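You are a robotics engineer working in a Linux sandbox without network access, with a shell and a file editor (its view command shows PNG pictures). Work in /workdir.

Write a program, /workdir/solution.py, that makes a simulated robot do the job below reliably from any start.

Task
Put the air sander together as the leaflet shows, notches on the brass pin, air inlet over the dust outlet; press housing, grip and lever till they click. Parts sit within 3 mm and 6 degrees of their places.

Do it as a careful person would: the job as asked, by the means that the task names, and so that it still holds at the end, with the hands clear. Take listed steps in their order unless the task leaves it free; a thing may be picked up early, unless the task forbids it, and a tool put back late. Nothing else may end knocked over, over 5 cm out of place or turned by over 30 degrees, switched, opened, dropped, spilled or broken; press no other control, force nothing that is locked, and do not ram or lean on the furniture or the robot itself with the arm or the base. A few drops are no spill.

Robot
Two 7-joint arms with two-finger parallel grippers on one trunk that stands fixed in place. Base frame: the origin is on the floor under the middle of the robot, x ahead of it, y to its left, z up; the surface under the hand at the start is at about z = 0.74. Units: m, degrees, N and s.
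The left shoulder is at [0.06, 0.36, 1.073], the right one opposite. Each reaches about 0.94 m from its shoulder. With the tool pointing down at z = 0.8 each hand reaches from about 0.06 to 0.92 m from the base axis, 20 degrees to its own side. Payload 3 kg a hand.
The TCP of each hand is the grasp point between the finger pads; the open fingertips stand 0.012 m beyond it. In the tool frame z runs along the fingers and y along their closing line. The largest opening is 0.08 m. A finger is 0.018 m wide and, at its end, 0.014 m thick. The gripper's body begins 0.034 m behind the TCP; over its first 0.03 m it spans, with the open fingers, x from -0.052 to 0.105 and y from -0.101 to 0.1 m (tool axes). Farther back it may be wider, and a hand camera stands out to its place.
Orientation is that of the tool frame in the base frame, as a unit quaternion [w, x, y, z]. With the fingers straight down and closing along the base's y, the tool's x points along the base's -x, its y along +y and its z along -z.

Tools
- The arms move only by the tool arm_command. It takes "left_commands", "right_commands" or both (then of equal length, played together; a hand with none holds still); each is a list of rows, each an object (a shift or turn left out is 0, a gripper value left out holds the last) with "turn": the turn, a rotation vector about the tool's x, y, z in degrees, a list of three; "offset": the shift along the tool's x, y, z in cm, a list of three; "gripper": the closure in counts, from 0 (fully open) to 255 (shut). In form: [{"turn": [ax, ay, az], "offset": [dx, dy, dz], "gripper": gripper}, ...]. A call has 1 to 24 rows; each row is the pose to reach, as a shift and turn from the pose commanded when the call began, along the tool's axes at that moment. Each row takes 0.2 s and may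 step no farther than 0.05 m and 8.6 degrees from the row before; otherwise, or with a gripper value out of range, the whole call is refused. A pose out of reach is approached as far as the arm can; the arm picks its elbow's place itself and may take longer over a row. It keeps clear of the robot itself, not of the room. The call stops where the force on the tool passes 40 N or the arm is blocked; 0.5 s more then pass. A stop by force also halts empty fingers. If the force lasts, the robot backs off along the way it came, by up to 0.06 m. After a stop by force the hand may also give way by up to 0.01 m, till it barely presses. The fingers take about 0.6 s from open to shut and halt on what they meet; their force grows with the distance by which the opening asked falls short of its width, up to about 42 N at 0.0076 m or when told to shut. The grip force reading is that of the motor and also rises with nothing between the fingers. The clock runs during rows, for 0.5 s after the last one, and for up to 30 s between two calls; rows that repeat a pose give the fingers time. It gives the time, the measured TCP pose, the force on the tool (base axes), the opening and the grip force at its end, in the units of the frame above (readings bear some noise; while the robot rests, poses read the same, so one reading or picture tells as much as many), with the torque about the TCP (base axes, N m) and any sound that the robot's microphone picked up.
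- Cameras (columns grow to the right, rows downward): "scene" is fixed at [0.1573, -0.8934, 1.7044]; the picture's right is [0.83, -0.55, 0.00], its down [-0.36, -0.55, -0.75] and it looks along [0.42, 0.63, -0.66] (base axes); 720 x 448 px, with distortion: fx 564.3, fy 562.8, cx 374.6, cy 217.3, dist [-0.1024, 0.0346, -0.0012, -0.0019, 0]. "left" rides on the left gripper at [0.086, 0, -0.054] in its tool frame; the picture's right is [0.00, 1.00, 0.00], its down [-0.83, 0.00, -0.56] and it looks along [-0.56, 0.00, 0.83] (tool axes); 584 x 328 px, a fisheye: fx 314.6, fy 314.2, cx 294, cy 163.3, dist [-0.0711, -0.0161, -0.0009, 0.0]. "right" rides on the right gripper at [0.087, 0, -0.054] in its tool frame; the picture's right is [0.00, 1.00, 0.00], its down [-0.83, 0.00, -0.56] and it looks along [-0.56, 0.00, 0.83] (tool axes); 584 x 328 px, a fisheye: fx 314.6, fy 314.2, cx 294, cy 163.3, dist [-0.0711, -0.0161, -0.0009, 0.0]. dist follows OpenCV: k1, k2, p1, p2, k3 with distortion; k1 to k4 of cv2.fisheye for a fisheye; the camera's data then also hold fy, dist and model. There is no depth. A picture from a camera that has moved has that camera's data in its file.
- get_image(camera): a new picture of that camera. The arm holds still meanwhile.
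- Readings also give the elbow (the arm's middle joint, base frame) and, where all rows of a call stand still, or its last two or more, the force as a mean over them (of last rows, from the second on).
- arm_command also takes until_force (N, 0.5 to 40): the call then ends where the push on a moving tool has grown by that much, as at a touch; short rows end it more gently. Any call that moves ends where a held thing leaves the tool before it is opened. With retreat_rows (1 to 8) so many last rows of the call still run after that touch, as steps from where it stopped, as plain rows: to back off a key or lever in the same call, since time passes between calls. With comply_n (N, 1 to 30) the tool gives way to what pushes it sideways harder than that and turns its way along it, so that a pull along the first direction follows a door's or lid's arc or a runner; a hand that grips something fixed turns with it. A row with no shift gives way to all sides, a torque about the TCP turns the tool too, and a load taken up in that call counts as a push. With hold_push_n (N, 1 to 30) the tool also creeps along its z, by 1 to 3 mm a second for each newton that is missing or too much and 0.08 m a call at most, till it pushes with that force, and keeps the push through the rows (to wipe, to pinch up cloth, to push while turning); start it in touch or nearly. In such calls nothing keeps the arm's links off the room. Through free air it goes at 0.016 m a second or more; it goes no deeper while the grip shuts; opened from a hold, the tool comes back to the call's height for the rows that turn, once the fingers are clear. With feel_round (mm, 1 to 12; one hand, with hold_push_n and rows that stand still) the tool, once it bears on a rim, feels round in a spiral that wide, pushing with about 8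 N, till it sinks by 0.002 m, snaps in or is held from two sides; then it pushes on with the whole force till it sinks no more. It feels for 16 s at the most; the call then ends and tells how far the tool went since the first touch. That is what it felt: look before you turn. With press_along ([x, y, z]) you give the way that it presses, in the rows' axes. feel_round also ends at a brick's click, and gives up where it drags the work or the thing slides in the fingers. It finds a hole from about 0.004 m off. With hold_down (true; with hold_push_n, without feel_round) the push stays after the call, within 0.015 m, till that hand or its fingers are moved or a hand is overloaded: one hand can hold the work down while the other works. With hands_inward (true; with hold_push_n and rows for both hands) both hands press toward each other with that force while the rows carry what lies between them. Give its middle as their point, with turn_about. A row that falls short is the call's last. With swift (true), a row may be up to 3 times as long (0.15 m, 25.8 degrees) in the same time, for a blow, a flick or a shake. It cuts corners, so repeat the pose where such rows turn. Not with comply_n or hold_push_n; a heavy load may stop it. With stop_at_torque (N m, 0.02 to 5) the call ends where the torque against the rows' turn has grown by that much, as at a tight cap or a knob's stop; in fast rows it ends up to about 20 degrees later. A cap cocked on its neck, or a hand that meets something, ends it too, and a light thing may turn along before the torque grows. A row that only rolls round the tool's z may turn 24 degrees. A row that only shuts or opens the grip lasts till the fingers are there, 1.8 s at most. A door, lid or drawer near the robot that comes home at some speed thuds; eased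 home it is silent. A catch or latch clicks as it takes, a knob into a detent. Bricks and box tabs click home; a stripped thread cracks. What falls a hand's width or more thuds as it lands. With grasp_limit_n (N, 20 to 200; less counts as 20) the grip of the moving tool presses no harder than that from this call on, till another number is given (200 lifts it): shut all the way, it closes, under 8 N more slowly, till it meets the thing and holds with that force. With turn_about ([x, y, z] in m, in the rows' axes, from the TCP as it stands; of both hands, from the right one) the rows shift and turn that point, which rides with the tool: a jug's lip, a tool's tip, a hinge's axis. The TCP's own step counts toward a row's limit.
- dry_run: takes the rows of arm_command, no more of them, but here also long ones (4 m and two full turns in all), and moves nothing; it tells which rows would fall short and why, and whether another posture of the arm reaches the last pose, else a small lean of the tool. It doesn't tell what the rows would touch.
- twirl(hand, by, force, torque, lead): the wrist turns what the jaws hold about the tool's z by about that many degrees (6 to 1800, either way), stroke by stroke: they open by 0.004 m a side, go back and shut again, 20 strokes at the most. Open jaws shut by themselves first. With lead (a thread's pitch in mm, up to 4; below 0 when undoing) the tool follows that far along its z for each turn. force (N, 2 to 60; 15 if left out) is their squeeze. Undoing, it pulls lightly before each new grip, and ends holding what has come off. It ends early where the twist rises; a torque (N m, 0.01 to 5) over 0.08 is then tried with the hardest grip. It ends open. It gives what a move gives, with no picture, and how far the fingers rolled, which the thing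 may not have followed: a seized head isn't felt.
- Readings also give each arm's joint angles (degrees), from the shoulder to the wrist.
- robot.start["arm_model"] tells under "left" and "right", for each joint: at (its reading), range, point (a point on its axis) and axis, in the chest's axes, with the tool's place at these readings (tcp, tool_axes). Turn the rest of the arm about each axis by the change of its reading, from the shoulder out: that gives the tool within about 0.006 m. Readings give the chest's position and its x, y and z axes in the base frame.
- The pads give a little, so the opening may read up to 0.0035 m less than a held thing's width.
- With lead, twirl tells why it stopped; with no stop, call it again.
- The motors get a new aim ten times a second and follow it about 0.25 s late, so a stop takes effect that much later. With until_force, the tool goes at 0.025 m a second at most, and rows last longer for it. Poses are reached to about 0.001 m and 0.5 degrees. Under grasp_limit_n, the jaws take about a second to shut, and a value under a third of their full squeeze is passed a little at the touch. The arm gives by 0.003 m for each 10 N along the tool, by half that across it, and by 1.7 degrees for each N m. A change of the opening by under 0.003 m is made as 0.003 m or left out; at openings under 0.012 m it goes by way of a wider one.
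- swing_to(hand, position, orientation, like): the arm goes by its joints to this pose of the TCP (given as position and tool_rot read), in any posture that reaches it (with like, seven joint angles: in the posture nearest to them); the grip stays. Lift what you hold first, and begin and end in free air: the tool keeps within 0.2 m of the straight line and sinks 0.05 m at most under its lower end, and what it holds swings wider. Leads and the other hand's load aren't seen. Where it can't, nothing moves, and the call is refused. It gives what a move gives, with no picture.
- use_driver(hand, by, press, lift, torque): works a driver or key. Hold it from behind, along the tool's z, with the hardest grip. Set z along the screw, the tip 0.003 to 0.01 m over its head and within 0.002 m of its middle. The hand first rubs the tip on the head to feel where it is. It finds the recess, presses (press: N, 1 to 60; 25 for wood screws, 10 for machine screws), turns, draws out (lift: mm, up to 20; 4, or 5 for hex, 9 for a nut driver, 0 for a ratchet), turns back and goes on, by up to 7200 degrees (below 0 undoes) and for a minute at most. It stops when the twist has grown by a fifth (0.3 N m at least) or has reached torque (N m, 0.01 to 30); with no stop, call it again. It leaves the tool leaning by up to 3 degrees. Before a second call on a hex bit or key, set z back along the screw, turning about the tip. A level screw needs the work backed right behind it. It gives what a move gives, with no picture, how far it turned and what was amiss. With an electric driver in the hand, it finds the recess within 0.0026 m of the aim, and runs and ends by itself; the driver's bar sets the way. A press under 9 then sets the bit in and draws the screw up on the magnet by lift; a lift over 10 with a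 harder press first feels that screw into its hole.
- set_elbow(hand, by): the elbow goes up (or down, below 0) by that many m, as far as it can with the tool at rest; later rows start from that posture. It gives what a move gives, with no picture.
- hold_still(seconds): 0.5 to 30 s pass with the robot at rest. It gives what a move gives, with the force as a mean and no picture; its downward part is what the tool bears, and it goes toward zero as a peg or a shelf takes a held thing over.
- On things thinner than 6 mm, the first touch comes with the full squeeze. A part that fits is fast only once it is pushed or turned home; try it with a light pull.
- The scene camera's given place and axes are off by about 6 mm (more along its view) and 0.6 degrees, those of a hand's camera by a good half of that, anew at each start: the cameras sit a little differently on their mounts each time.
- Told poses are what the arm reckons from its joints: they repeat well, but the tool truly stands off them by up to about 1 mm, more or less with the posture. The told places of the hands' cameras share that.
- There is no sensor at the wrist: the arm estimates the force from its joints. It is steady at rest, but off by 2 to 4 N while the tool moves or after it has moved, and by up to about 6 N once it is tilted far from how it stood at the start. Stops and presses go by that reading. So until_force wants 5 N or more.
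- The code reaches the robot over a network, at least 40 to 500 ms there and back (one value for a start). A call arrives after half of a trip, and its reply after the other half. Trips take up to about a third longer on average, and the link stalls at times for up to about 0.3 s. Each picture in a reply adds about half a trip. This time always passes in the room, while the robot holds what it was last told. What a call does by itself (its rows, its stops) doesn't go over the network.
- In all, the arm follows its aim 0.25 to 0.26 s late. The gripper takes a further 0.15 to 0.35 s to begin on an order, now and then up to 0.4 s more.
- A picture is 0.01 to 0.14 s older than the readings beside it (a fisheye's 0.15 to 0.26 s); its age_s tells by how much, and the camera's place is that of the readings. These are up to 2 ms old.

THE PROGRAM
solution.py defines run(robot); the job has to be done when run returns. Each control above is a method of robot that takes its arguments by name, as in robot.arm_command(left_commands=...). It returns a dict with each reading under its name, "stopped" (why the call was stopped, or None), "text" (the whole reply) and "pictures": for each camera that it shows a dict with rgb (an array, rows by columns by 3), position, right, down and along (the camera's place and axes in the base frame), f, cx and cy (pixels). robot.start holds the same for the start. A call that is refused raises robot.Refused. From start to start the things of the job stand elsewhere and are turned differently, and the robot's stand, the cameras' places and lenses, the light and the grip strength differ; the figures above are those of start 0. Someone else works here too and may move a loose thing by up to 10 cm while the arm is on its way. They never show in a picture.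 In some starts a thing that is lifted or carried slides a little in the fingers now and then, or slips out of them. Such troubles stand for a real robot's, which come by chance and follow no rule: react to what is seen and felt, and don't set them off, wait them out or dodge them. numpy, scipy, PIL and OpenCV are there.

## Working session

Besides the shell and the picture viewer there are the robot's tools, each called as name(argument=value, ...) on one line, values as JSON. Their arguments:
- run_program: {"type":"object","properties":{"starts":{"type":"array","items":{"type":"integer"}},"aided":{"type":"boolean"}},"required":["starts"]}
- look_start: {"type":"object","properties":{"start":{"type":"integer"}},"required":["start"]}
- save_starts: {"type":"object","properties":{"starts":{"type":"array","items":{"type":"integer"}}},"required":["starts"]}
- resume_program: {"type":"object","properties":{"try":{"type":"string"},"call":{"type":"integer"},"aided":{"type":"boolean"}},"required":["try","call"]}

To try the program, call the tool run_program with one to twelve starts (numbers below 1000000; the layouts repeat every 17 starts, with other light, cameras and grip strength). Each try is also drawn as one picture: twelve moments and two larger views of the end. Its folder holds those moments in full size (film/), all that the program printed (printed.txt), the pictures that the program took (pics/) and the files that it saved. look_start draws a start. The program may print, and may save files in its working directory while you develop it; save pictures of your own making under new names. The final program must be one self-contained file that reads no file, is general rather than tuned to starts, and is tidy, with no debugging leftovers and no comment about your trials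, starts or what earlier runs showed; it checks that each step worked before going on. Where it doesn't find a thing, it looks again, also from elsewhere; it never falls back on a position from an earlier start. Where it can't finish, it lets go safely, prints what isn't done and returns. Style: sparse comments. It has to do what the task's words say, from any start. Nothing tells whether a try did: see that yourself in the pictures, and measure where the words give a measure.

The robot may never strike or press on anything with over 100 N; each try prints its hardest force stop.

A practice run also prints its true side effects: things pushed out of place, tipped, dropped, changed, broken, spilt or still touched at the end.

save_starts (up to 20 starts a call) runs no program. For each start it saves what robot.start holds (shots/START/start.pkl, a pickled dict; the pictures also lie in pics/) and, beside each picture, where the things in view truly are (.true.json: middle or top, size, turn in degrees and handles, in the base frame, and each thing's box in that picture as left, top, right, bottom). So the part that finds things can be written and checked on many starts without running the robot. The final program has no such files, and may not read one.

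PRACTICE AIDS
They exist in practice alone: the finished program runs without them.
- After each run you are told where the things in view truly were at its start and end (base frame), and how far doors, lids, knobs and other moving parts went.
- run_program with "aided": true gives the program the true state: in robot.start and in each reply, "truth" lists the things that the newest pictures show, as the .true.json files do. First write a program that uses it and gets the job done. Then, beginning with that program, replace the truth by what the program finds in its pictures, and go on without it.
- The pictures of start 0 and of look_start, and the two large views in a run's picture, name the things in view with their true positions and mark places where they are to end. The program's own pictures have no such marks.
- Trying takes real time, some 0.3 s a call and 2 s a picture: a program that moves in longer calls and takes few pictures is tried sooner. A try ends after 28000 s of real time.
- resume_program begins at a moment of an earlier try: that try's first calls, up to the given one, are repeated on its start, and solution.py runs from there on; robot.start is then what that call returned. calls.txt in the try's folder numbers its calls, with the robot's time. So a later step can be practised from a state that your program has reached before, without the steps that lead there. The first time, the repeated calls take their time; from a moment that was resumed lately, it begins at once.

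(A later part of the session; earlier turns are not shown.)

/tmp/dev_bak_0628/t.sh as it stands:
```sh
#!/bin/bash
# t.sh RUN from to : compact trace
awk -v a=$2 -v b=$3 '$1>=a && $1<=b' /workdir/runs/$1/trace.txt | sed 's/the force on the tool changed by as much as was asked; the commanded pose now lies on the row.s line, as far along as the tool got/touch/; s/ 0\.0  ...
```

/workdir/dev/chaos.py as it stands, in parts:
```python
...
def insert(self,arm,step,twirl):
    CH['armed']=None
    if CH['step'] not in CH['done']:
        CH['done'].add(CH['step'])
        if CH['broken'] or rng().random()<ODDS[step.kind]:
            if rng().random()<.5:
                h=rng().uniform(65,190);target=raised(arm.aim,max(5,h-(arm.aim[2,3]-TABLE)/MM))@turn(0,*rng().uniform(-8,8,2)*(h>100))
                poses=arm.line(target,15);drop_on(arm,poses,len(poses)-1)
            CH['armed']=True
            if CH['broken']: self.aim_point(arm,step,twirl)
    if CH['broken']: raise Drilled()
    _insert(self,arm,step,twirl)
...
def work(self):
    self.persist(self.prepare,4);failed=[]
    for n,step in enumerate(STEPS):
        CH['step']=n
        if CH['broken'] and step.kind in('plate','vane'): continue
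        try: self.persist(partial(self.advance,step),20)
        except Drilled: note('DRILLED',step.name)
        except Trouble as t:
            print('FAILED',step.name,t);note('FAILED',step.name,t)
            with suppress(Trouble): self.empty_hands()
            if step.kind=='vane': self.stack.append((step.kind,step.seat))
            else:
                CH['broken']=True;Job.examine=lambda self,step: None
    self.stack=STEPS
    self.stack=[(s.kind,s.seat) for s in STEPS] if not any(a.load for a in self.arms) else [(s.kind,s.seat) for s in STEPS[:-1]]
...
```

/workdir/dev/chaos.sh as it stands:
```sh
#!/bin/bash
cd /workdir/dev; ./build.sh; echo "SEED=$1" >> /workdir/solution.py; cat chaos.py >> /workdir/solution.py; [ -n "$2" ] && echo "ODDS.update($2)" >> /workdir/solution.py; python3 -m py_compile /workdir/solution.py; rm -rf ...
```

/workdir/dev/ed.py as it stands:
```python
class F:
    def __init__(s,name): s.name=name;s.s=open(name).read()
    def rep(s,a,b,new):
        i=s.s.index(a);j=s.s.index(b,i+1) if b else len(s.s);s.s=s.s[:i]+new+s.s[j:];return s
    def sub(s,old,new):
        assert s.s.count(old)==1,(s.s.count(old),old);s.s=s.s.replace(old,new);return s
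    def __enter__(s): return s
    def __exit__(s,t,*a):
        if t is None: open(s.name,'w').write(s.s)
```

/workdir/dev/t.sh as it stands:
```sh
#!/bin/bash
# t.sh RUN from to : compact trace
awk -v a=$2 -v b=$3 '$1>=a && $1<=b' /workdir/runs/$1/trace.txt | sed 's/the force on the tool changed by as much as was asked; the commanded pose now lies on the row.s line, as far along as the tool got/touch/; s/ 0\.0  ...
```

run_program(starts=[99,100,101,102,103,104,105,106,107,108,109,116], aided=true)

```text
start 99: the program ran to its end; ended at 1573 s after 905 calls; force stops 0; side effects: none; picture: runs/032_start99/film.png
truly, at the start (base frame, m): sander base middle [0.675, -0.044, 0.788], turned -103.0 degrees; end plate middle [0.646, 0.106, 0.745], turned 151.0 degrees; end plate middle [0.801, 0.011, 0.745], turned 36.0 degrees; motor cylinder middle [0.901, 0.27, 0.753], turned 105.0 degrees; slotted rotor middle [0.857, 0.092, 0.753], turned 51.0 degrees; rotor vane middle [0.825, -0.191, 0.759], turned -81.0 degrees; rotor vane middle [0.831, -0.231, 0.759], turned -81.0 degrees; rotor vane middle [0.837, -0.27, 0.759], turned -81.0 degrees; rotor vane middle [0.843, -0.31, 0.759], turned -81.0 degrees; rotor vane middle [0.85, -0.349, 0.759], turned -81.0 degrees; ball bearing middle [0.738, 0.071, 0.744], turned -4.0 degrees; sander housing middle [0.656, -0.23, 0.774], turned 57.0 degrees; palm grip middle [0.563, 0.151, 0.749], turned -178.0 degrees; throttle lever middle [0.641, -0.402, 0.746], turned 124.0 degrees; lever rest middle [0.75, -0.385, 0.747], turned -90.0 degrees; vane stand middle [0.837, -0.27, 0.747], turned -81.0 degrees
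truly, at the end (base frame, m): sander base middle [0.677, -0.043, 0.788], turned -103.0 degrees; end plate middle [0.679, -0.032, 0.785], turned -102.0 degrees; end plate middle [0.679, -0.032, 0.821], turned -102.0 degrees; motor cylinder middle [0.679, -0.032, 0.803], turned -102.0 degrees; ball bearing middle [0.68, -0.032, 0.831], turned -17.0 degrees; sander housing middle [0.673, -0.06, 0.814], turned -102.0 degrees; palm grip middle [0.679, -0.032, 0.842], turned 170.0 degrees; throttle lever middle [0.674, -0.053, 0.852], turned -102.0 degrees
the plate has slipped out of the fingers
the rotor is not where it was
the cylinder does not go on
the vane has slipped out of the fingers
the vane has slipped out of the fingers
the plate has slipped out of the fingers
the housing has slipped out of the fingers
the housing has slipped out of the fingers
the sander is assembled
calls 905 clock 1573.1

start 100: the program ran to its end; ended at 1110 s after 676 calls; force stops 0; side effects: none; picture: runs/032_start100/film.png
truly, at the start (base frame, m): sander base middle [0.698, 0.005, 0.788], turned -93.0 degrees; end plate middle [0.548, -0.018, 0.745], turned -145.0 degrees; end plate middle [0.723, 0.219, 0.745], turned 156.0 degrees; motor cylinder middle [0.618, 0.261, 0.753], turned -70.0 degrees; slotted rotor middle [0.56, 0.055, 0.753], turned 88.0 degrees; rotor vane middle [0.827, -0.112, 0.759], turned -85.0 degrees; rotor vane middle [0.83, -0.152, 0.759], turned -85.0 degrees; rotor vane middle [0.833, -0.192, 0.759], turned -85.0 degrees; rotor vane middle [0.837, -0.232, 0.759], turned -85.0 degrees; rotor vane middle [0.84, -0.272, 0.759], turned -85.0 degrees; ball bearing middle [0.836, 0.069, 0.744], turned -122.0 degrees;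 sander housing middle [0.609, -0.174, 0.774], turned 114.0 degrees; palm grip middle [0.739, 0.336, 0.749], turned 12.0 degrees; throttle lever middle [0.631, -0.331, 0.746], turned -12.0 degrees; lever rest middle [0.75, -0.285, 0.747], turned -90.0 degrees; vane stand middle [0.833, -0.192, 0.747], turned -85.0 degrees
truly, at the end (base frame, m): sander base middle [0.698, 0.005, 0.788], turned -92.0 degrees; sander housing middle [0.697, -0.012, 0.814], turned -93.0 degrees; palm grip middle [0.699, 0.017, 0.842], turned 9.0 degrees; throttle lever middle [0.698, -0.005, 0.852], turned -93.0 degrees
the plate has slipped out of the fingers
the vane has slipped out of the fingers
the vane has slipped out of the fingers
the bearing has slipped out of the fingers
the sander is assembled
calls 676 clock 1110.1

start 101: the program ran to its end; ended at 1017 s after 551 calls; force stops 0; side effects: none; picture: runs/032_start101/film.png
truly, at the start (base frame, m): sander base middle [0.612, -0.091, 0.788], turned -91.0 degrees; end plate middle [0.78, 0.055, 0.745], turned 110.0 degrees; end plate middle [0.659, 0.202, 0.745], turned -84.0 degrees; motor cylinder middle [0.494, -0.099, 0.753], turned 56.0 degrees; slotted rotor middle [0.728, -0.05, 0.753], turned -104.0 degrees; rotor vane middle [0.751, -0.188, 0.759], turned -87.0 degrees; rotor vane middle [0.753, -0.228, 0.759], turned -87.0 degrees; rotor vane middle [0.755, -0.268, 0.759], turned -87.0 degrees; rotor vane middle [0.758, -0.308, 0.759], turned -87.0 degrees; rotor vane middle [0.76, -0.348, 0.759], turned -87.0 degrees; ball bearing middle [0.761, 0.227, 0.744], turned 128.0 degrees; sander housing middle [0.491, -0.252, 0.774], turned 155.0 degrees; palm grip middle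 [0.688, 0.068, 0.749], turned -132.0 degrees; throttle lever middle [0.788, -0.09, 0.746], turned -78.0 degrees; lever rest middle [0.65, -0.335, 0.747], turned -90.0 degrees; vane stand middle [0.755, -0.268, 0.747], turned -87.0 degrees
truly, at the end (base frame, m): sander base middle [0.613, -0.091, 0.788], turned -91.0 degrees; end plate middle [0.613, -0.08, 0.821], turned -91.0 degrees; end plate middle [0.613, -0.079, 0.785], turned -90.0 degrees; motor cylinder middle [0.613, -0.08, 0.803], turned -91.0 degrees; ball bearing middle [0.613, -0.08, 0.83], turned 82.0 degrees; sander housing middle [0.612, -0.108, 0.814], turned -91.0 degrees; palm grip middle [0.613, -0.079, 0.842], turned -133.0 degrees; throttle lever middle [0.612, -0.101, 0.852], turned -90.0 degrees
the sander is assembled
calls 551 clock 1017.1

start 102: the program ran to its end; ended at 1616 s after 825 calls; force stops 0; side effects: none; picture: runs/032_start102/film.png
truly, at the start (base frame, m): sander base middle [0.656, -0.051, 0.788], turned -99.0 degrees; end plate middle [0.563, 0.099, 0.745], turned -100.0 degrees; end plate middle [0.541, 0.342, 0.745], turned 62.0 degrees; motor cylinder middle [0.654, 0.23, 0.753], turned -79.0 degrees; slotted rotor middle [0.746, 0.102, 0.753], turned -36.0 degrees; rotor vane middle [0.789, -0.114, 0.759], turned -89.0 degrees; rotor vane middle [0.79, -0.154, 0.759], turned -89.0 degrees; rotor vane middle [0.791, -0.194, 0.759], turned -89.0 degrees; rotor vane middle [0.792, -0.234, 0.759], turned -89.0 degrees; rotor vane middle [0.792, -0.274, 0.759], turned -89.0 degrees; ball bearing middle [0.737, 0.24, 0.744], turned 42.0 degrees; sander housing middle [0.502, -0.186, 0.774], turned 83.0 degrees; palm grip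 middle [0.802, 0.321, 0.749], turned 60.0 degrees; throttle lever middle [0.832, -0.37, 0.746], turned 162.0 degrees; lever rest middle [0.7, -0.285, 0.747], turned -90.0 degrees; vane stand middle [0.791, -0.194, 0.747], turned -89.0 degrees
truly, at the end (base frame, m): sander base middle [0.621, -0.117, 0.788], turned -99.0 degrees; sander housing middle [0.618, -0.134, 0.814], turned -99.0 degrees; palm grip middle [0.623, -0.106, 0.842], turned -56.0 degrees; throttle lever middle [0.619, -0.127, 0.852], turned -99.0 degrees
the base is not where it was
the plate has slipped out of the fingers
the cylinder has slipped out of the fingers
the vane has slipped out of the fingers
the plate has slipped out of the fingers
the grip has slipped out of the fingers
the sander is assembled
calls 825 clock 1616.3

start 103: the program ran to its end; ended at 870 s after 548 calls; force stops 0; side effects: none; picture: runs/032_start103/film.png
truly, at the start (base frame, m): sander base middle [0.404, 0.088, 0.788], turned 85.0 degrees; end plate middle [0.752, 0.33, 0.745], turned 152.0 degrees; end plate middle [0.583, 0.157, 0.745], turned -105.0 degrees; motor cylinder middle [0.482, 0.285, 0.753], turned 42.0 degrees; slotted rotor middle [0.725, 0.231, 0.753], turned -118.0 degrees; rotor vane middle [0.671, -0.01, 0.759], turned -85.0 degrees; rotor vane middle [0.674, -0.05, 0.759], turned -85.0 degrees; rotor vane middle [0.677, -0.09, 0.759], turned -85.0 degrees; rotor vane middle [0.681, -0.13, 0.759], turned -85.0 degrees; rotor vane middle [0.684, -0.17, 0.759], turned -85.0 degrees; ball bearing middle [0.408, 0.255, 0.744], turned -19.0 degrees; sander housing middle [0.424, -0.199, 0.774], turned -107.0 degrees; palm grip middle [0.61, 0.336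, 0.749], turned 19.0 degrees; throttle lever middle [0.652, -0.332, 0.746], turned 0.0 degrees; vane stand middle [0.677, -0.09, 0.747], turned -85.0 degrees; leaflet middle [0.864, -0.066, 0.873], turned -88.0 degrees
truly, at the end (base frame, m): sander base middle [0.447, 0.157, 0.788], turned 88.0 degrees; sander housing middle [0.447, 0.174, 0.814], turned 88.0 degrees; palm grip middle [0.446, 0.145, 0.842], turned 18.0 degrees; throttle lever middle [0.447, 0.167, 0.852], turned 88.0 degrees
the base is not where it was
the sander is assembled
calls 548 clock 869.6

start 104: the program ran to its end; ended at 871 s after 554 calls; force stops 1, the hardest at 40 N; side effects: none; picture: runs/032_start104/film.png
truly, at the start (base frame, m): sander base middle [0.495, -0.155, 0.788], turned -135.0 degrees; end plate middle [0.376, 0.228, 0.745], turned -152.0 degrees; end plate middle [0.626, 0.077, 0.745], turned -8.0 degrees; motor cylinder middle [0.392, 0.05, 0.753], turned -110.0 degrees; slotted rotor middle [0.592, -0.014, 0.753], turned 92.0 degrees; rotor vane middle [0.701, -0.225, 0.759], turned -92.0 degrees; rotor vane middle [0.699, -0.265, 0.759], turned -92.0 degrees; rotor vane middle [0.698, -0.305, 0.759], turned -92.0 degrees; rotor vane middle [0.697, -0.345, 0.759], turned -92.0 degrees; rotor vane middle [0.695, -0.385, 0.759], turned -92.0 degrees; ball bearing middle [0.519, 0.029, 0.744], turned 36.0 degrees; sander housing middle [0.426, -0.353, 0.774], turned 62.0 degrees; palm grip middle [0.731, 0.105, 0.749], turned 139.0 degrees; throttle lever middle [0.673, -0.125, 0.746], turned -157.0 degrees; lever rest middle [0.6, -0.385, 0.747], turned -90.0 degrees; vane stand middle [0.698, -0.305, 0.747], turned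 -92.0 degrees
truly, at the end (base frame, m): sander base middle [0.495, -0.155, 0.788], turned -135.0 degrees; sander housing middle [0.484, -0.167, 0.814], turned -135.0 degrees; palm grip middle [0.504, -0.147, 0.842], turned 94.0 degrees; throttle lever middle [0.489, -0.163, 0.852], turned -135.0 degrees; lever rest middle [0.6, -0.385, 0.747], turned -90.0 degrees
the fingers missed the plate
the sander is assembled
calls 554 clock 870.8

start 105: the program ran to its end; ended at 1125 s after 633 calls; force stops 0; side effects: none; picture: runs/032_start105/film.png
truly, at the start (base frame, m): sander base middle [0.507, 0.096, 0.788], turned -49.0 degrees; end plate middle [0.799, 0.306, 0.745], turned -41.0 degrees; end plate middle [0.565, 0.25, 0.745], turned -25.0 degrees; motor cylinder middle [0.646, 0.044, 0.753], turned 97.0 degrees; slotted rotor middle [0.485, 0.319, 0.753], turned 104.0 degrees; rotor vane middle [0.751, -0.129, 0.759], turned -89.0 degrees; rotor vane middle [0.751, -0.169, 0.759], turned -89.0 degrees; rotor vane middle [0.751, -0.209, 0.759], turned -89.0 degrees; rotor vane middle [0.752, -0.249, 0.759], turned -89.0 degrees; rotor vane middle [0.752, -0.289, 0.759], turned -89.0 degrees; ball bearing middle [0.639, 0.131, 0.744], turned 48.0 degrees; sander housing middle [0.7, -0.04, 0.774], turned -4.0 degrees; palm grip middle [0.741, 0.212, 0.749], turned -156.0 degrees; throttle lever middle [0.614, -0.204, 0.746], turned 101.0 degrees; lever rest middle [0.65, -0.285, 0.747], turned -90.0 degrees; vane stand middle [0.751, -0.209, 0.747], turned -89.0 degrees
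truly, at the end (base frame, m): sander base middle [0.507, 0.097, 0.788], turned -48.0 degrees; sander housing middle [0.518, 0.084, 0.814], turned -48.0 degrees; palm grip middle [0.499, 0.105, 0.842], turned -160.0 degrees; throttle lever middle [0.513, 0.089, 0.852], turned -48.0 degrees
the lever has slipped out of the fingers
the lever has slipped out of the fingers
the sander is assembled
calls 633 clock 1124.8

start 106: the program ran to its end; ended at 1188 s after 728 calls; force stops 0; side effects: none; picture: runs/032_start106/film.png
truly, at the start (base frame, m): sander base middle [0.422, 0.062, 0.788], turned 167.0 degrees; end plate middle [0.794, 0.375, 0.745], turned -135.0 degrees; end plate middle [0.484, 0.426, 0.745], turned -61.0 degrees; motor cylinder middle [0.555, 0.32, 0.753], turned -99.0 degrees; slotted rotor middle [0.69, 0.153, 0.753], turned -17.0 degrees; rotor vane middle [0.661, 0.003, 0.759], turned -120.0 degrees; rotor vane middle [0.641, -0.031, 0.759], turned -120.0 degrees; rotor vane middle [0.621, -0.066, 0.759], turned -120.0 degrees; rotor vane middle [0.601, -0.101, 0.759], turned -120.0 degrees; rotor vane middle [0.582, -0.135, 0.759], turned -120.0 degrees; ball bearing middle [0.631, 0.21, 0.744], turned 143.0 degrees; sander housing middle [0.376, -0.119, 0.774], turned -162.0 degrees; palm grip middle [0.689, 0.313, 0.749], turned 5.0 degrees; throttle lever middle [0.683, -0.244, 0.746], turned -11.0 degrees; vane stand middle [0.621, -0.066, 0.747], turned -120.0 degrees; lever rest middle [0.6, -0.235, 0.747], turned -90.0 degrees
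truly, at the end (base frame, m): sander base middle [0.423, 0.062, 0.788], turned 166.0 degrees; sander housing middle [0.406, 0.066, 0.814], turned 166.0 degrees; palm grip middle [0.434, 0.059, 0.842], turned -8.0 degrees; throttle lever middle [0.413, 0.064, 0.852], turned 166.0 degrees
the rotor has slipped out of the fingers
the cylinder has slipped out of the fingers
the housing has slipped out of the fingers
the housing has slipped out of the fingers
the sander is assembled
calls 727 clock 1188.1

start 107: the program ran to its end; ended at 1027 s after 574 calls; force stops 0; side effects: none; picture: runs/032_start107/film.png
truly, at the start (base frame, m): sander base middle [0.511, 0.048, 0.788], turned -85.0 degrees; end plate middle [0.712, 0.266, 0.745], turned -48.0 degrees; end plate middle [0.696, 0.445, 0.745], turned -6.0 degrees; motor cylinder middle [0.778, 0.179, 0.753], turned 28.0 degrees; slotted rotor middle [0.643, 0.176, 0.753], turned 172.0 degrees; rotor vane middle [0.802, -0.06, 0.759], turned -92.0 degrees; rotor vane middle [0.801, -0.1, 0.759], turned -92.0 degrees; rotor vane middle [0.799, -0.14, 0.759], turned -92.0 degrees; rotor vane middle [0.798, -0.18, 0.759], turned -92.0 degrees; rotor vane middle [0.796, -0.22, 0.759], turned -92.0 degrees; ball bearing middle [0.633, 0.263, 0.744], turned -158.0 degrees; sander housing middle [0.725, 0.068, 0.774], turned 88.0 degrees; palm grip middle [0.543, 0.2, 0.749], turned 13.0 degrees; throttle lever middle [0.64, 0.044, 0.746], turned -105.0 degrees; lever rest middle [0.7, -0.235, 0.747], turned -90.0 degrees; vane stand middle [0.799, -0.14, 0.747], turned -92.0 degrees
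truly, at the end (base frame, m): sander base middle [0.511, 0.048, 0.788], turned -85.0 degrees; sander housing middle [0.514, 0.031, 0.814], turned -82.0 degrees; palm grip middle [0.51, 0.06, 0.842], turned 20.0 degrees; throttle lever middle [0.513, 0.038, 0.852], turned -82.0 degrees
the rotor is not where it was
the lever has slipped out of the fingers
the sander is assembled
calls 574 clock 1027.1

start 108: the program ran to its end; ended at 1320 s after 669 calls; force stops 0; side effects: none; picture: runs/032_start108/film.png
truly, at the start (base frame, m): sander base middle [0.653, 0.038, 0.788], turned -84.0 degrees; end plate middle [0.768, 0.02, 0.745], turned -166.0 degrees; end plate middle [0.492, 0.168, 0.745], turned 178.0 degrees; motor cylinder middle [0.734, 0.191, 0.753], turned 32.0 degrees; slotted rotor middle [0.587, 0.179, 0.753], turned -70.0 degrees; rotor vane middle [0.83, -0.053, 0.759], turned -88.0 degrees; rotor vane middle [0.831, -0.093, 0.759], turned -88.0 degrees; rotor vane middle [0.832, -0.133, 0.759], turned -88.0 degrees; rotor vane middle [0.833, -0.173, 0.759], turned -88.0 degrees; rotor vane middle [0.834, -0.213, 0.759], turned -88.0 degrees; ball bearing middle [0.713, 0.377, 0.744], turned -119.0 degrees; sander housing middle [0.705, -0.126, 0.774], turned -108.0 degrees; palm grip middle [0.832, 0.316, 0.749], turned -171.0 degrees; throttle lever middle [0.575, -0.202, 0.746], turned -104.0 degrees; lever rest middle [0.75, -0.235, 0.747], turned -90.0 degrees; vane stand middle [0.832, -0.133, 0.747], turned -88.0 degrees
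truly, at the end (base frame, m): sander base middle [0.654, 0.038, 0.788], turned -84.0 degrees; sander housing middle [0.655, 0.021, 0.814], turned -85.0 degrees; palm grip middle [0.653, 0.05, 0.842], turned 149.0 degrees; throttle lever middle [0.655, 0.028, 0.852], turned -84.0 degrees
the plate is not where it was
the sander is assembled
calls 669 clock 1319.4

start 109: the program ran to its end; ended at 979 s after 594 calls; force stops 0; side effects: none; picture: runs/032_start109/film.png
truly, at the start (base frame, m): sander base middle [0.529, -0.007, 0.788], turned 4.0 degrees; end plate middle [0.542, 0.243, 0.745], turned 11.0 degrees; end plate middle [0.522, 0.114, 0.745], turned 76.0 degrees; motor cylinder middle [0.677, 0.107, 0.753], turned 123.0 degrees; slotted rotor middle [0.675, 0.266, 0.753], turned -123.0 degrees; rotor vane middle [0.793, -0.157, 0.759], turned -82.0 degrees; rotor vane middle [0.799, -0.197, 0.759], turned -82.0 degrees; rotor vane middle [0.804, -0.236, 0.759], turned -82.0 degrees; rotor vane middle [0.81, -0.276, 0.759], turned -82.0 degrees; rotor vane middle [0.816, -0.315, 0.759], turned -82.0 degrees; ball bearing middle [0.753, 0.138, 0.744], turned 29.0 degrees; sander housing middle [0.549, -0.181, 0.774], turned 152.0 degrees; palm grip middle [0.587, 0.392, 0.749], turned 93.0 degrees; throttle lever middle [0.673, 0.02, 0.746], turned -114.0 degrees; lever rest middle [0.7, -0.285, 0.747], turned -90.0 degrees; vane stand middle [0.804, -0.236, 0.747], turned -82.0 degrees
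truly, at the end (base frame, m): sander base middle [0.529, -0.008, 0.788], turned 4.0 degrees; sander housing middle [0.546, -0.007, 0.814], turned 4.0 degrees; palm grip middle [0.518, -0.009, 0.842], turned 97.0 degrees; throttle lever middle [0.54, -0.007, 0.852], turned 4.0 degrees
the cylinder does not go on
the sander is assembled
calls 594 clock 979.3

start 116: the program ran to its end; ended at 1266 s after 634 calls; force stops 0; side effects: none; picture: runs/032_start116/film.png
truly, at the start (base frame, m): sander base middle [0.675, -0.044, 0.788], turned -103.0 degrees; end plate middle [0.646, 0.105, 0.745], turned 151.0 degrees; end plate middle [0.801, 0.01, 0.745], turned 36.0 degrees; motor cylinder middle [0.901, 0.27, 0.753], turned 105.0 degrees; slotted rotor middle [0.857, 0.091, 0.753], turned 51.0 degrees; rotor vane middle [0.825, -0.192, 0.759], turned -81.0 degrees; rotor vane middle [0.831, -0.231, 0.759], turned -81.0 degrees; rotor vane middle [0.837, -0.271, 0.759], turned -81.0 degrees; rotor vane middle [0.843, -0.31, 0.759], turned -81.0 degrees; rotor vane middle [0.85, -0.35, 0.759], turned -81.0 degrees; ball bearing middle [0.738, 0.071, 0.744], turned -4.0 degrees; sander housing middle [0.656, -0.23, 0.774], turned 57.0 degrees; palm grip middle [0.563, 0.151, 0.749], turned -178.0 degrees; throttle lever middle [0.641, -0.402, 0.746], turned 124.0 degrees; lever rest middle [0.75, -0.385, 0.747], turned -90.0 degrees; vane stand middle [0.837, -0.271, 0.747], turned -81.0 degrees
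truly, at the end (base frame, m): sander base middle [0.676, -0.044, 0.788], turned -103.0 degrees; end plate middle [0.679, -0.033, 0.785], turned -103.0 degrees; end plate middle [0.678, -0.033, 0.821], turned -103.0 degrees; motor cylinder middle [0.678, -0.033, 0.803], turned -103.0 degrees; ball bearing middle [0.679, -0.033, 0.831], turned -17.0 degrees; sander housing middle [0.672, -0.06, 0.814], turned -104.0 degrees; palm grip middle [0.678, -0.033, 0.842], turned 169.0 degrees; throttle lever middle [0.673, -0.054, 0.852], turned -104.0 degrees
the sander is assembled
calls 634 clock 1265.8
```

```bash
cd /workdir/dev; for r in ../runs/032_*; do python3 fin.py $(basename $r); done; grep -n "40\|passed\|blocked" ../runs/032_start104/trace.txt | grep "!" | cut -c1-260; n=$(grep "fingers missed" ../runs/032_start104/trace.txt | head -1 | awk '{print $1}'); ./t.sh 032_start104 $((n-22)) $((n+25)) 200
```

```text
032_start100 12 bea1/0 pla1/1 pla1/1 cyl1/0 gri1/0 van1/1 van1/1 van1/1 van1/1 van1/0 hou0/0 rot1/2
032_start101 12 bea1/0 pla1/1 pla1/0 cyl1/-1 gri1/0 van0/0 van0/0 van0/0 van1/0 van1/1 hou0/0 rot1/0
032_start102 12 bea1/0 pla1/0 pla1/-1 cyl1/0 gri1/0 van1/-1 van2/-1 van1/-1 van2/-1 van1/-1 hou0/0 rot1/-1
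032_start103 12 bea1/0 pla1/-1 pla1/-1 cyl1/0 gri1/0 van1/4 van1/-1 van0/-1 van1/-1 van1/0 hou1/0 rot1/-1
032_start104 12 bea1/0 pla1/0 pla1/-1 cyl1/0 gri1/0 van1/0 van1/0 van1/0 van1/-1 van1/1 hou1/0 rot1/1
032_start105 12 bea1/0 pla0/-1 pla0/-1 cyl0/1 gri0/0 van1/-3 van0/-3 van1/-1 van1/0 van1/-3 hou1/0 rot0/-3
032_start106 12 bea1/0 pla1/0 pla1/0 cyl1/0 gri1/0 van0/-1 van1/-1 van0/0 van1/0 van1/-1 hou1/-1 rot1/0
032_start107 12 bea1/0 pla1/0 pla1/-2 cyl1/2 gri0/0 van1/1 van2/0 van2/1 van2/-1 van0/0 hou2/3 rot1/1
032_start108 12 bea1/0 pla1/-1 pla1/0 cyl1/0 gri1/0 van1/-1 van1/-1 van0/-2 van1/-1 van1/-1 hou1/-1 rot1/-2
032_start109 12 bea1/0 pla1/0 pla1/0 cyl1/0 gri1/0 van0/0 van1/0 van1/0 van1/0 van1/0 hou0/0 rot1/0
032_start116 12 bea1/0 pla1/0 pla1/0 cyl1/0 gri1/0 van1/0 van2/0 van2/0 van2/0 van1/0 hou1/-1 rot1/-1
032_start99 12 bea1/0 pla1/1 pla1/1 cyl1/1 gri1/0 van1/1 van0/1 van1/1 van1/0 van0/1 hou1/0 rot1/1
282: 406       ! stopped in row 14 (right hand): the force on the tool changed by as much as was asked; the commanded pose now lies on the row's line, as far along as the tool got
386: 549       ! stopped in row 9 (right hand): the force on the tool passed its limit at 40 N (the readings are from after the stop); the commanded pose is now the measured one heard: snap
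 82 fit bare_base_edges view82 d [0.28 -0.81 -6.78 | -0.0 0.2 -0.1] 0.97
 82 = prepare -> True
 82 > advance lower end plate
 82 > inspect plate[375.21 228.68 740.00 | -154.2]
 88 settle plate -> ([375.44 228.28 740.00 | -152.0] 0.99)
 88 notch view88 -> ([375.44 228.28 740.00 | -152.0] 0.21)
 88 > pick plate[375.44 228.28 740.00 | -152.0] left Grip([0.00 0.00 15.50 | 10.0] w47/68 c1.9 0)
 98 settle plate -> ([376.20 228.76 740.00 | -152.4] 0.96)
 101 = lower 2.50 7 [ 0 0 1000] -> -0.20
 103 X pick Trouble('the fingers missed the plate')
 103 X advance Trouble('the fingers missed the plate')
 103 > advance lower end plate
 103 > inspect plate[376.20 228.76 740.00 | -152.4]
 108 > inspect plate[420.96 255.98 740.00 | -146.7]
 112 settle plate -> ([420.50 256.40 740.00 | -148.9] 0.96)
 112 notch view112 -> ([420.50 256.40 740.00 | -150.9] 0.10)
 116 settle plate -> ([420.75 256.50 740.00 | -145.8] 1.00)
 116 notch view116 -> ([420.75 256.50 740.00 | -145.8] 0.92)
 116 > pick plate[420.75 256.50 740.00 | -145.8] left Grip([0.00 0.00 15.50 | 10.0] w47/68 c0.4 0)
 120 settle plate -> ([421.10 256.53 740.00 | -146.4] 1.00)
 124 = lower 2.50 7 [ 0 0 1000] -> 0.40
 126 fit plate_edges view126 d [0.92 0.05 0.00 | -0.1] 0.78
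 127 > insert left lower end plate 0
```

```bash
cd /workdir/dev; n=$(grep "advance housing" ../runs/032_start107/trace.txt | head -1 | awk '{print $1}'); ./t.sh 032_start107 $n $((n+75)) 160; for r in 99 109; do echo; n=$(grep "does not go on" ../runs/032_start$r/trace.txt | head -1 | awk '{print $1}'); ./t.sh 032_start$r $((n-30)) $((n+25)) 160; done
```

```text
 424 > advance housing
 424 > inspect housing[723.99 39.13 740.00 | 87.8]
 428 settle housing -> ([724.03 39.33 740.00 | 88.0] 0.91)
 428 > align_cylinder 
 432 fit base_edges view432 d [-0.13 0.06 0.00 | 0.1] 1.00
 438 = lower 2.50 7 [ 0 0 1000] -> 0.02
 441 > pick housing[724.03 39.33 740.00 | 88.0] left Grip([0.00 0.00 48.00 | -40.0] w57/80 c3.4 0)
 446 settle housing -> ([723.84 39.56 740.00 | 87.5] 0.84)
 449 = lower 2.50 7 [ 0 0 1000] -> 0.12
 451 fit housing_edges view451 d [0.39 0.03 0.00 | -0.2] 0.85
 452 > insert left housing 0
 457 fit <lambda> view457 d [-0.37 -0.04 0.34 | 0.5 -0.3 -0.1] 0.98
 457 fit base_edges view457 d [0.10 -0.03 0.00 | 0.1] 1.00
 457 = aim_point -> [510.20 59.77 780.00 | -85.1]
 461 = lower 1.50 13 -> 0.04
 463 > advance housing
 463 > examine housing
 464 fit base_edges view464 d [0.14 0.08 0.00 | 0.0] 0.83
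 464 fit fitted_edges view464 d [0.37 0.73 0.50 | -2.4 0.1 -0.2] 0.97
 464 = examine -> [510.07 59.40 780.50 | -82.4 0.1 -0.2]
 464 > press housing
 466 = lower 1.50 6 -> 5.52
 467 = lower 1.00 18 -> 16.42
 468 ! stopped in row 15 (left hand): touch heard: snap
 468 = lower 1.00 28 -> 15.32
 469 > advance palm grip
 469 > inspect grip[543.00 199.29 740.00 | 0.0]
 473 settle grip -> ([542.94 199.84 740.00 | 0.0] 1.00)
 473 > pick grip[542.94 199.84 740.00 | 0.0] left Grip([0.00 0.00 15.00 | -70.0] w54/80 c0.0 90)
 477 settle grip -> ([543.19 200.03 740.00 | 0.0] 0.96)
 480 = lower 2.50 7 [ 0 0 1000] -> 0.12
 483 fit grip_edges view483 d [-0.43 -0.10 0.00 | 0.0 0.0 -0.0] 0.36
 484 > insert left palm grip 90
 489 fit <lambda> view489 d [0.05 -0.00 -0.01 | 0.1 -0.1 -0.0] 1.00
 489 fit base_edges view489 d [0.20 0.17 0.00 | -0.1] 1.00
 489 fit housing_edges view489 d [-0.20 -0.06 0.00 | 2.6] 0.88
 489 = aim_point -> [510.40 59.65 833.00 | 7.5]
 493 = lower 1.00 13 -> 2.59
 495 > advance palm grip
 495 > examine palm grip
 496 fit base_edges view496 d [-0.30 -0.13 0.00 | -0.1] 0.91
 496 fit fitted_edges view496 d [-0.33 0.23 0.34 | 0.0 -0.0 0.0] 0.89
 496 = examine -> [510.43 60.30 835.34 | -82.6 -0.0 0.0]
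 496 > press palm grip
 498 = lower 1.50 6 -> 6.12
 499 = lower 1.00 18 -> 17.12

 221 = lower 1.00 6 -> 5.05
 223 > advance cylinder
 223 > inspect cylinder[703.95 283.75 740.00 | 30.3]
 228 settle cylinder -> ([703.38 283.64 740.00 | 27.6] 0.84)
 228 notch view228 -> ([703.38 283.64 740.00 | 27.6] 1.16)
 228 > pick cylinder[703.38 283.64 740.00 | 27.6] left Grip([0.00 0.00 24.00 | -10.0] w47/68 c0.5 0)
 232 settle cylinder -> ([703.34 283.43 740.00 | 27.4] 0.88)
 235 = lower 2.50 7 [ 0 0 1000] -> -0.14
 237 fit cylinder_edges view237 d [0.08 0.03 0.00 | 0.0] 0.95
 238 > insert left cylinder 0
 244 fit <lambda> view244 d [-2.15 -0.02 -1.71 | -0.1 1.4 -0.0] 0.16
 244 fit <lambda> view244 d [-0.02 0.00 -2.65 | -0.2 1.5 -0.0] 0.12
 244 fit base_edges view244 d [0.12 -0.33 0.00 | 0.0] 1.00
 244 = aim_point -> [677.47 -32.84 790.00 | -103.5]
 250 = lower 1.50 13 -> 7.20
 251 X insert Trouble('the cylinder does not go on')
 251 X advance Trouble('the cylinder does not go on')
 251 > put_aside left
 256 = lower 1.00 6 -> 11.10
 258 > advance cylinder
 258 > examine cylinder
 263 fit base_edges view263 d [-0.97 0.59 0.00 | 0.6] 1.00
 263 fit fitted_edges view263 d [-0.01 0.02 0.56 | -0.1 0.0 -0.7] 0.09
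 267 fit base_edges view267 d [0.18 0.06 0.00 | 0.1] 1.00
 267 fit fitted_edges view267 d [-0.07 0.09 -2.46 | 0.3 0.4 -0.7] 0.16
 271 fit base_edges view271 d [0.09 -0.02 0.00 | 0.0] 1.00
 271 fit fitted_edges view271 d [0.13 0.09 0.32 | 0.0 2.1 -0.9] 0.16
 271 > inspect cylinder[463.95 -99.99 740.00 | -80.0]
 276 settle cylinder -> ([463.29 -98.21 740.00 | -81.8] 0.98)
 276 notch view276 -> ([463.29 -98.21 740.00 | -81.8] 1.40)
 276 > pick cylinder[463.29 -98.21 740.00 | -81.8] left Grip([0.00 0.00 24.00 | 0.0] w47/68 c0.2 0)

 158 = lower 2.50 7 [ 0 0 1000] -> -0.50
 160 fit cylinder_edges view160 d [0.04 -0.12 0.00 | 0.1] 0.61
 161 > insert left cylinder 0
 167 fit <lambda> view167 d [-1.43 -0.04 1.84 | 0.2 -1.5 -0.0] 0.80
 167 fit base_edges view167 d [-0.55 0.36 0.00 | -0.1] 1.00
 167 = aim_point -> [516.93 -7.64 790.00 | 4.2]
 171 = lower 1.50 13 -> 31.48
 174 fit <lambda> view174 d [-1.30 0.04 -0.25 | -0.3 -5.8 0.0] 0.44
 174 fit base_edges view174 d [0.61 -0.28 0.00 | 0.0] 1.00
 174 = aim_point -> [517.56 -7.87 790.00 | 4.2]
 182 = lower 1.50 13 -> 34.30
 184 X insert Trouble('the cylinder does not go on')
 184 X advance Trouble('the cylinder does not go on')
 184 > put_aside left
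 189 = lower 1.00 6 -> 10.25
 191 > advance cylinder
 191 > examine cylinder
 196 fit base_edges view196 d [-0.39 0.22 0.00 | 0.0] 1.00
 196 fit fitted_edges view196 d [0.05 0.01 0.38 | 0.2 2.8 0.3] 0.14
 200 fit base_edges view200 d [-0.10 -0.22 0.00 | 0.1] 1.00
 200 fit fitted_edges view200 d [0.01 -0.00 0.22 | 0.0] 0.10
 204 fit base_edges view204 d [-0.05 0.29 0.00 | -0.0] 1.00
 204 fit fitted_edges view204 d [0.02 -0.05 0.04 | -0.2 0.2 1.6] 0.10
 204 > inspect cylinder[632.42 187.61 740.00 | 124.8]
 209 settle cylinder -> ([635.60 183.54 740.00 | 127.6] 0.89)
 209 notch view209 -> ([635.60 183.54 740.00 | 129.6] 0.18)
 209 > pick cylinder[635.60 183.54 740.00 | 127.6] left Grip([0.00 0.00 24.00 | -170.0] w47/68 c0.5 0)
```

```bash
cd /workdir/dev; python3 - <<'EOF'
from ed import F
with F('m3_parts.py') as f: f.s='\n\n'+f.s.lstrip('\n')
with F('m2_view.py') as f: f.s='\n\n'+f.s.strip('\n')+'\n'
EOF
./t.sh 032_start104 543 552 150; ./chaos.sh 7 "dict(lever=0,housing=0,grip=0,cylinder=0,rotor=0,plate=0,bearing=0,vane=.95)"; sed -i 's/if rng().random()<.5:/if rng().random()<.85:/; s/h=rng().uniform(65,190)/h=rng().uniform(65,130)/; s/for n,step in enumerate(STEPS):/for n,step in enumerate(STEPS[:8]):/' ../solution.py; grep -n "random()<.85\|uniform(65,130)\|STEPS\[:8\]" ../solution.py | cut -c1-100; grep -n -B3 "^# -----" ../solution.py | sed -n 20,26p
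```

```text
 543 = lower 1.00 13 -> 2.46
 545 > advance lever
 545 > examine lever
 546 fit base_edges view546 d [-0.63 0.13 0.00 | -0.0] 1.00
 546 fit fitted_edges view546 d [0.13 -0.20 -0.57 | -0.7 -0.0 0.1] 0.78
 546 = examine -> [468.34 -181.98 840.93 | -135.6 -0.0 0.1]
 546 > press lever
 548 = lower 1.50 6 -> 6.35
 549 ! stopped in row 9 (right hand): the force on the tool passed its limit at 40 N (the readings are from after the stop); the commanded pose is now
 549 = lower 1.00 18 -> 16.05
 550 > withdraw 
2382 /workdir/solution.py
2416:            if rng().random()<.85:
2417:                h=rng().uniform(65,130);target=raised(arm.aim,max(5,h-(arm.aim[2,3]-TABLE)/MM))
2426:    for n,step in enumerate(STEPS[:8]):
--
445-    return shift(*shifts[where]) @ turned[which]
446-
447-
448:# ---------------------------------------------------------------- the parts
--
619-         'lever': lever_edges, 'stand': stand_edges}
```

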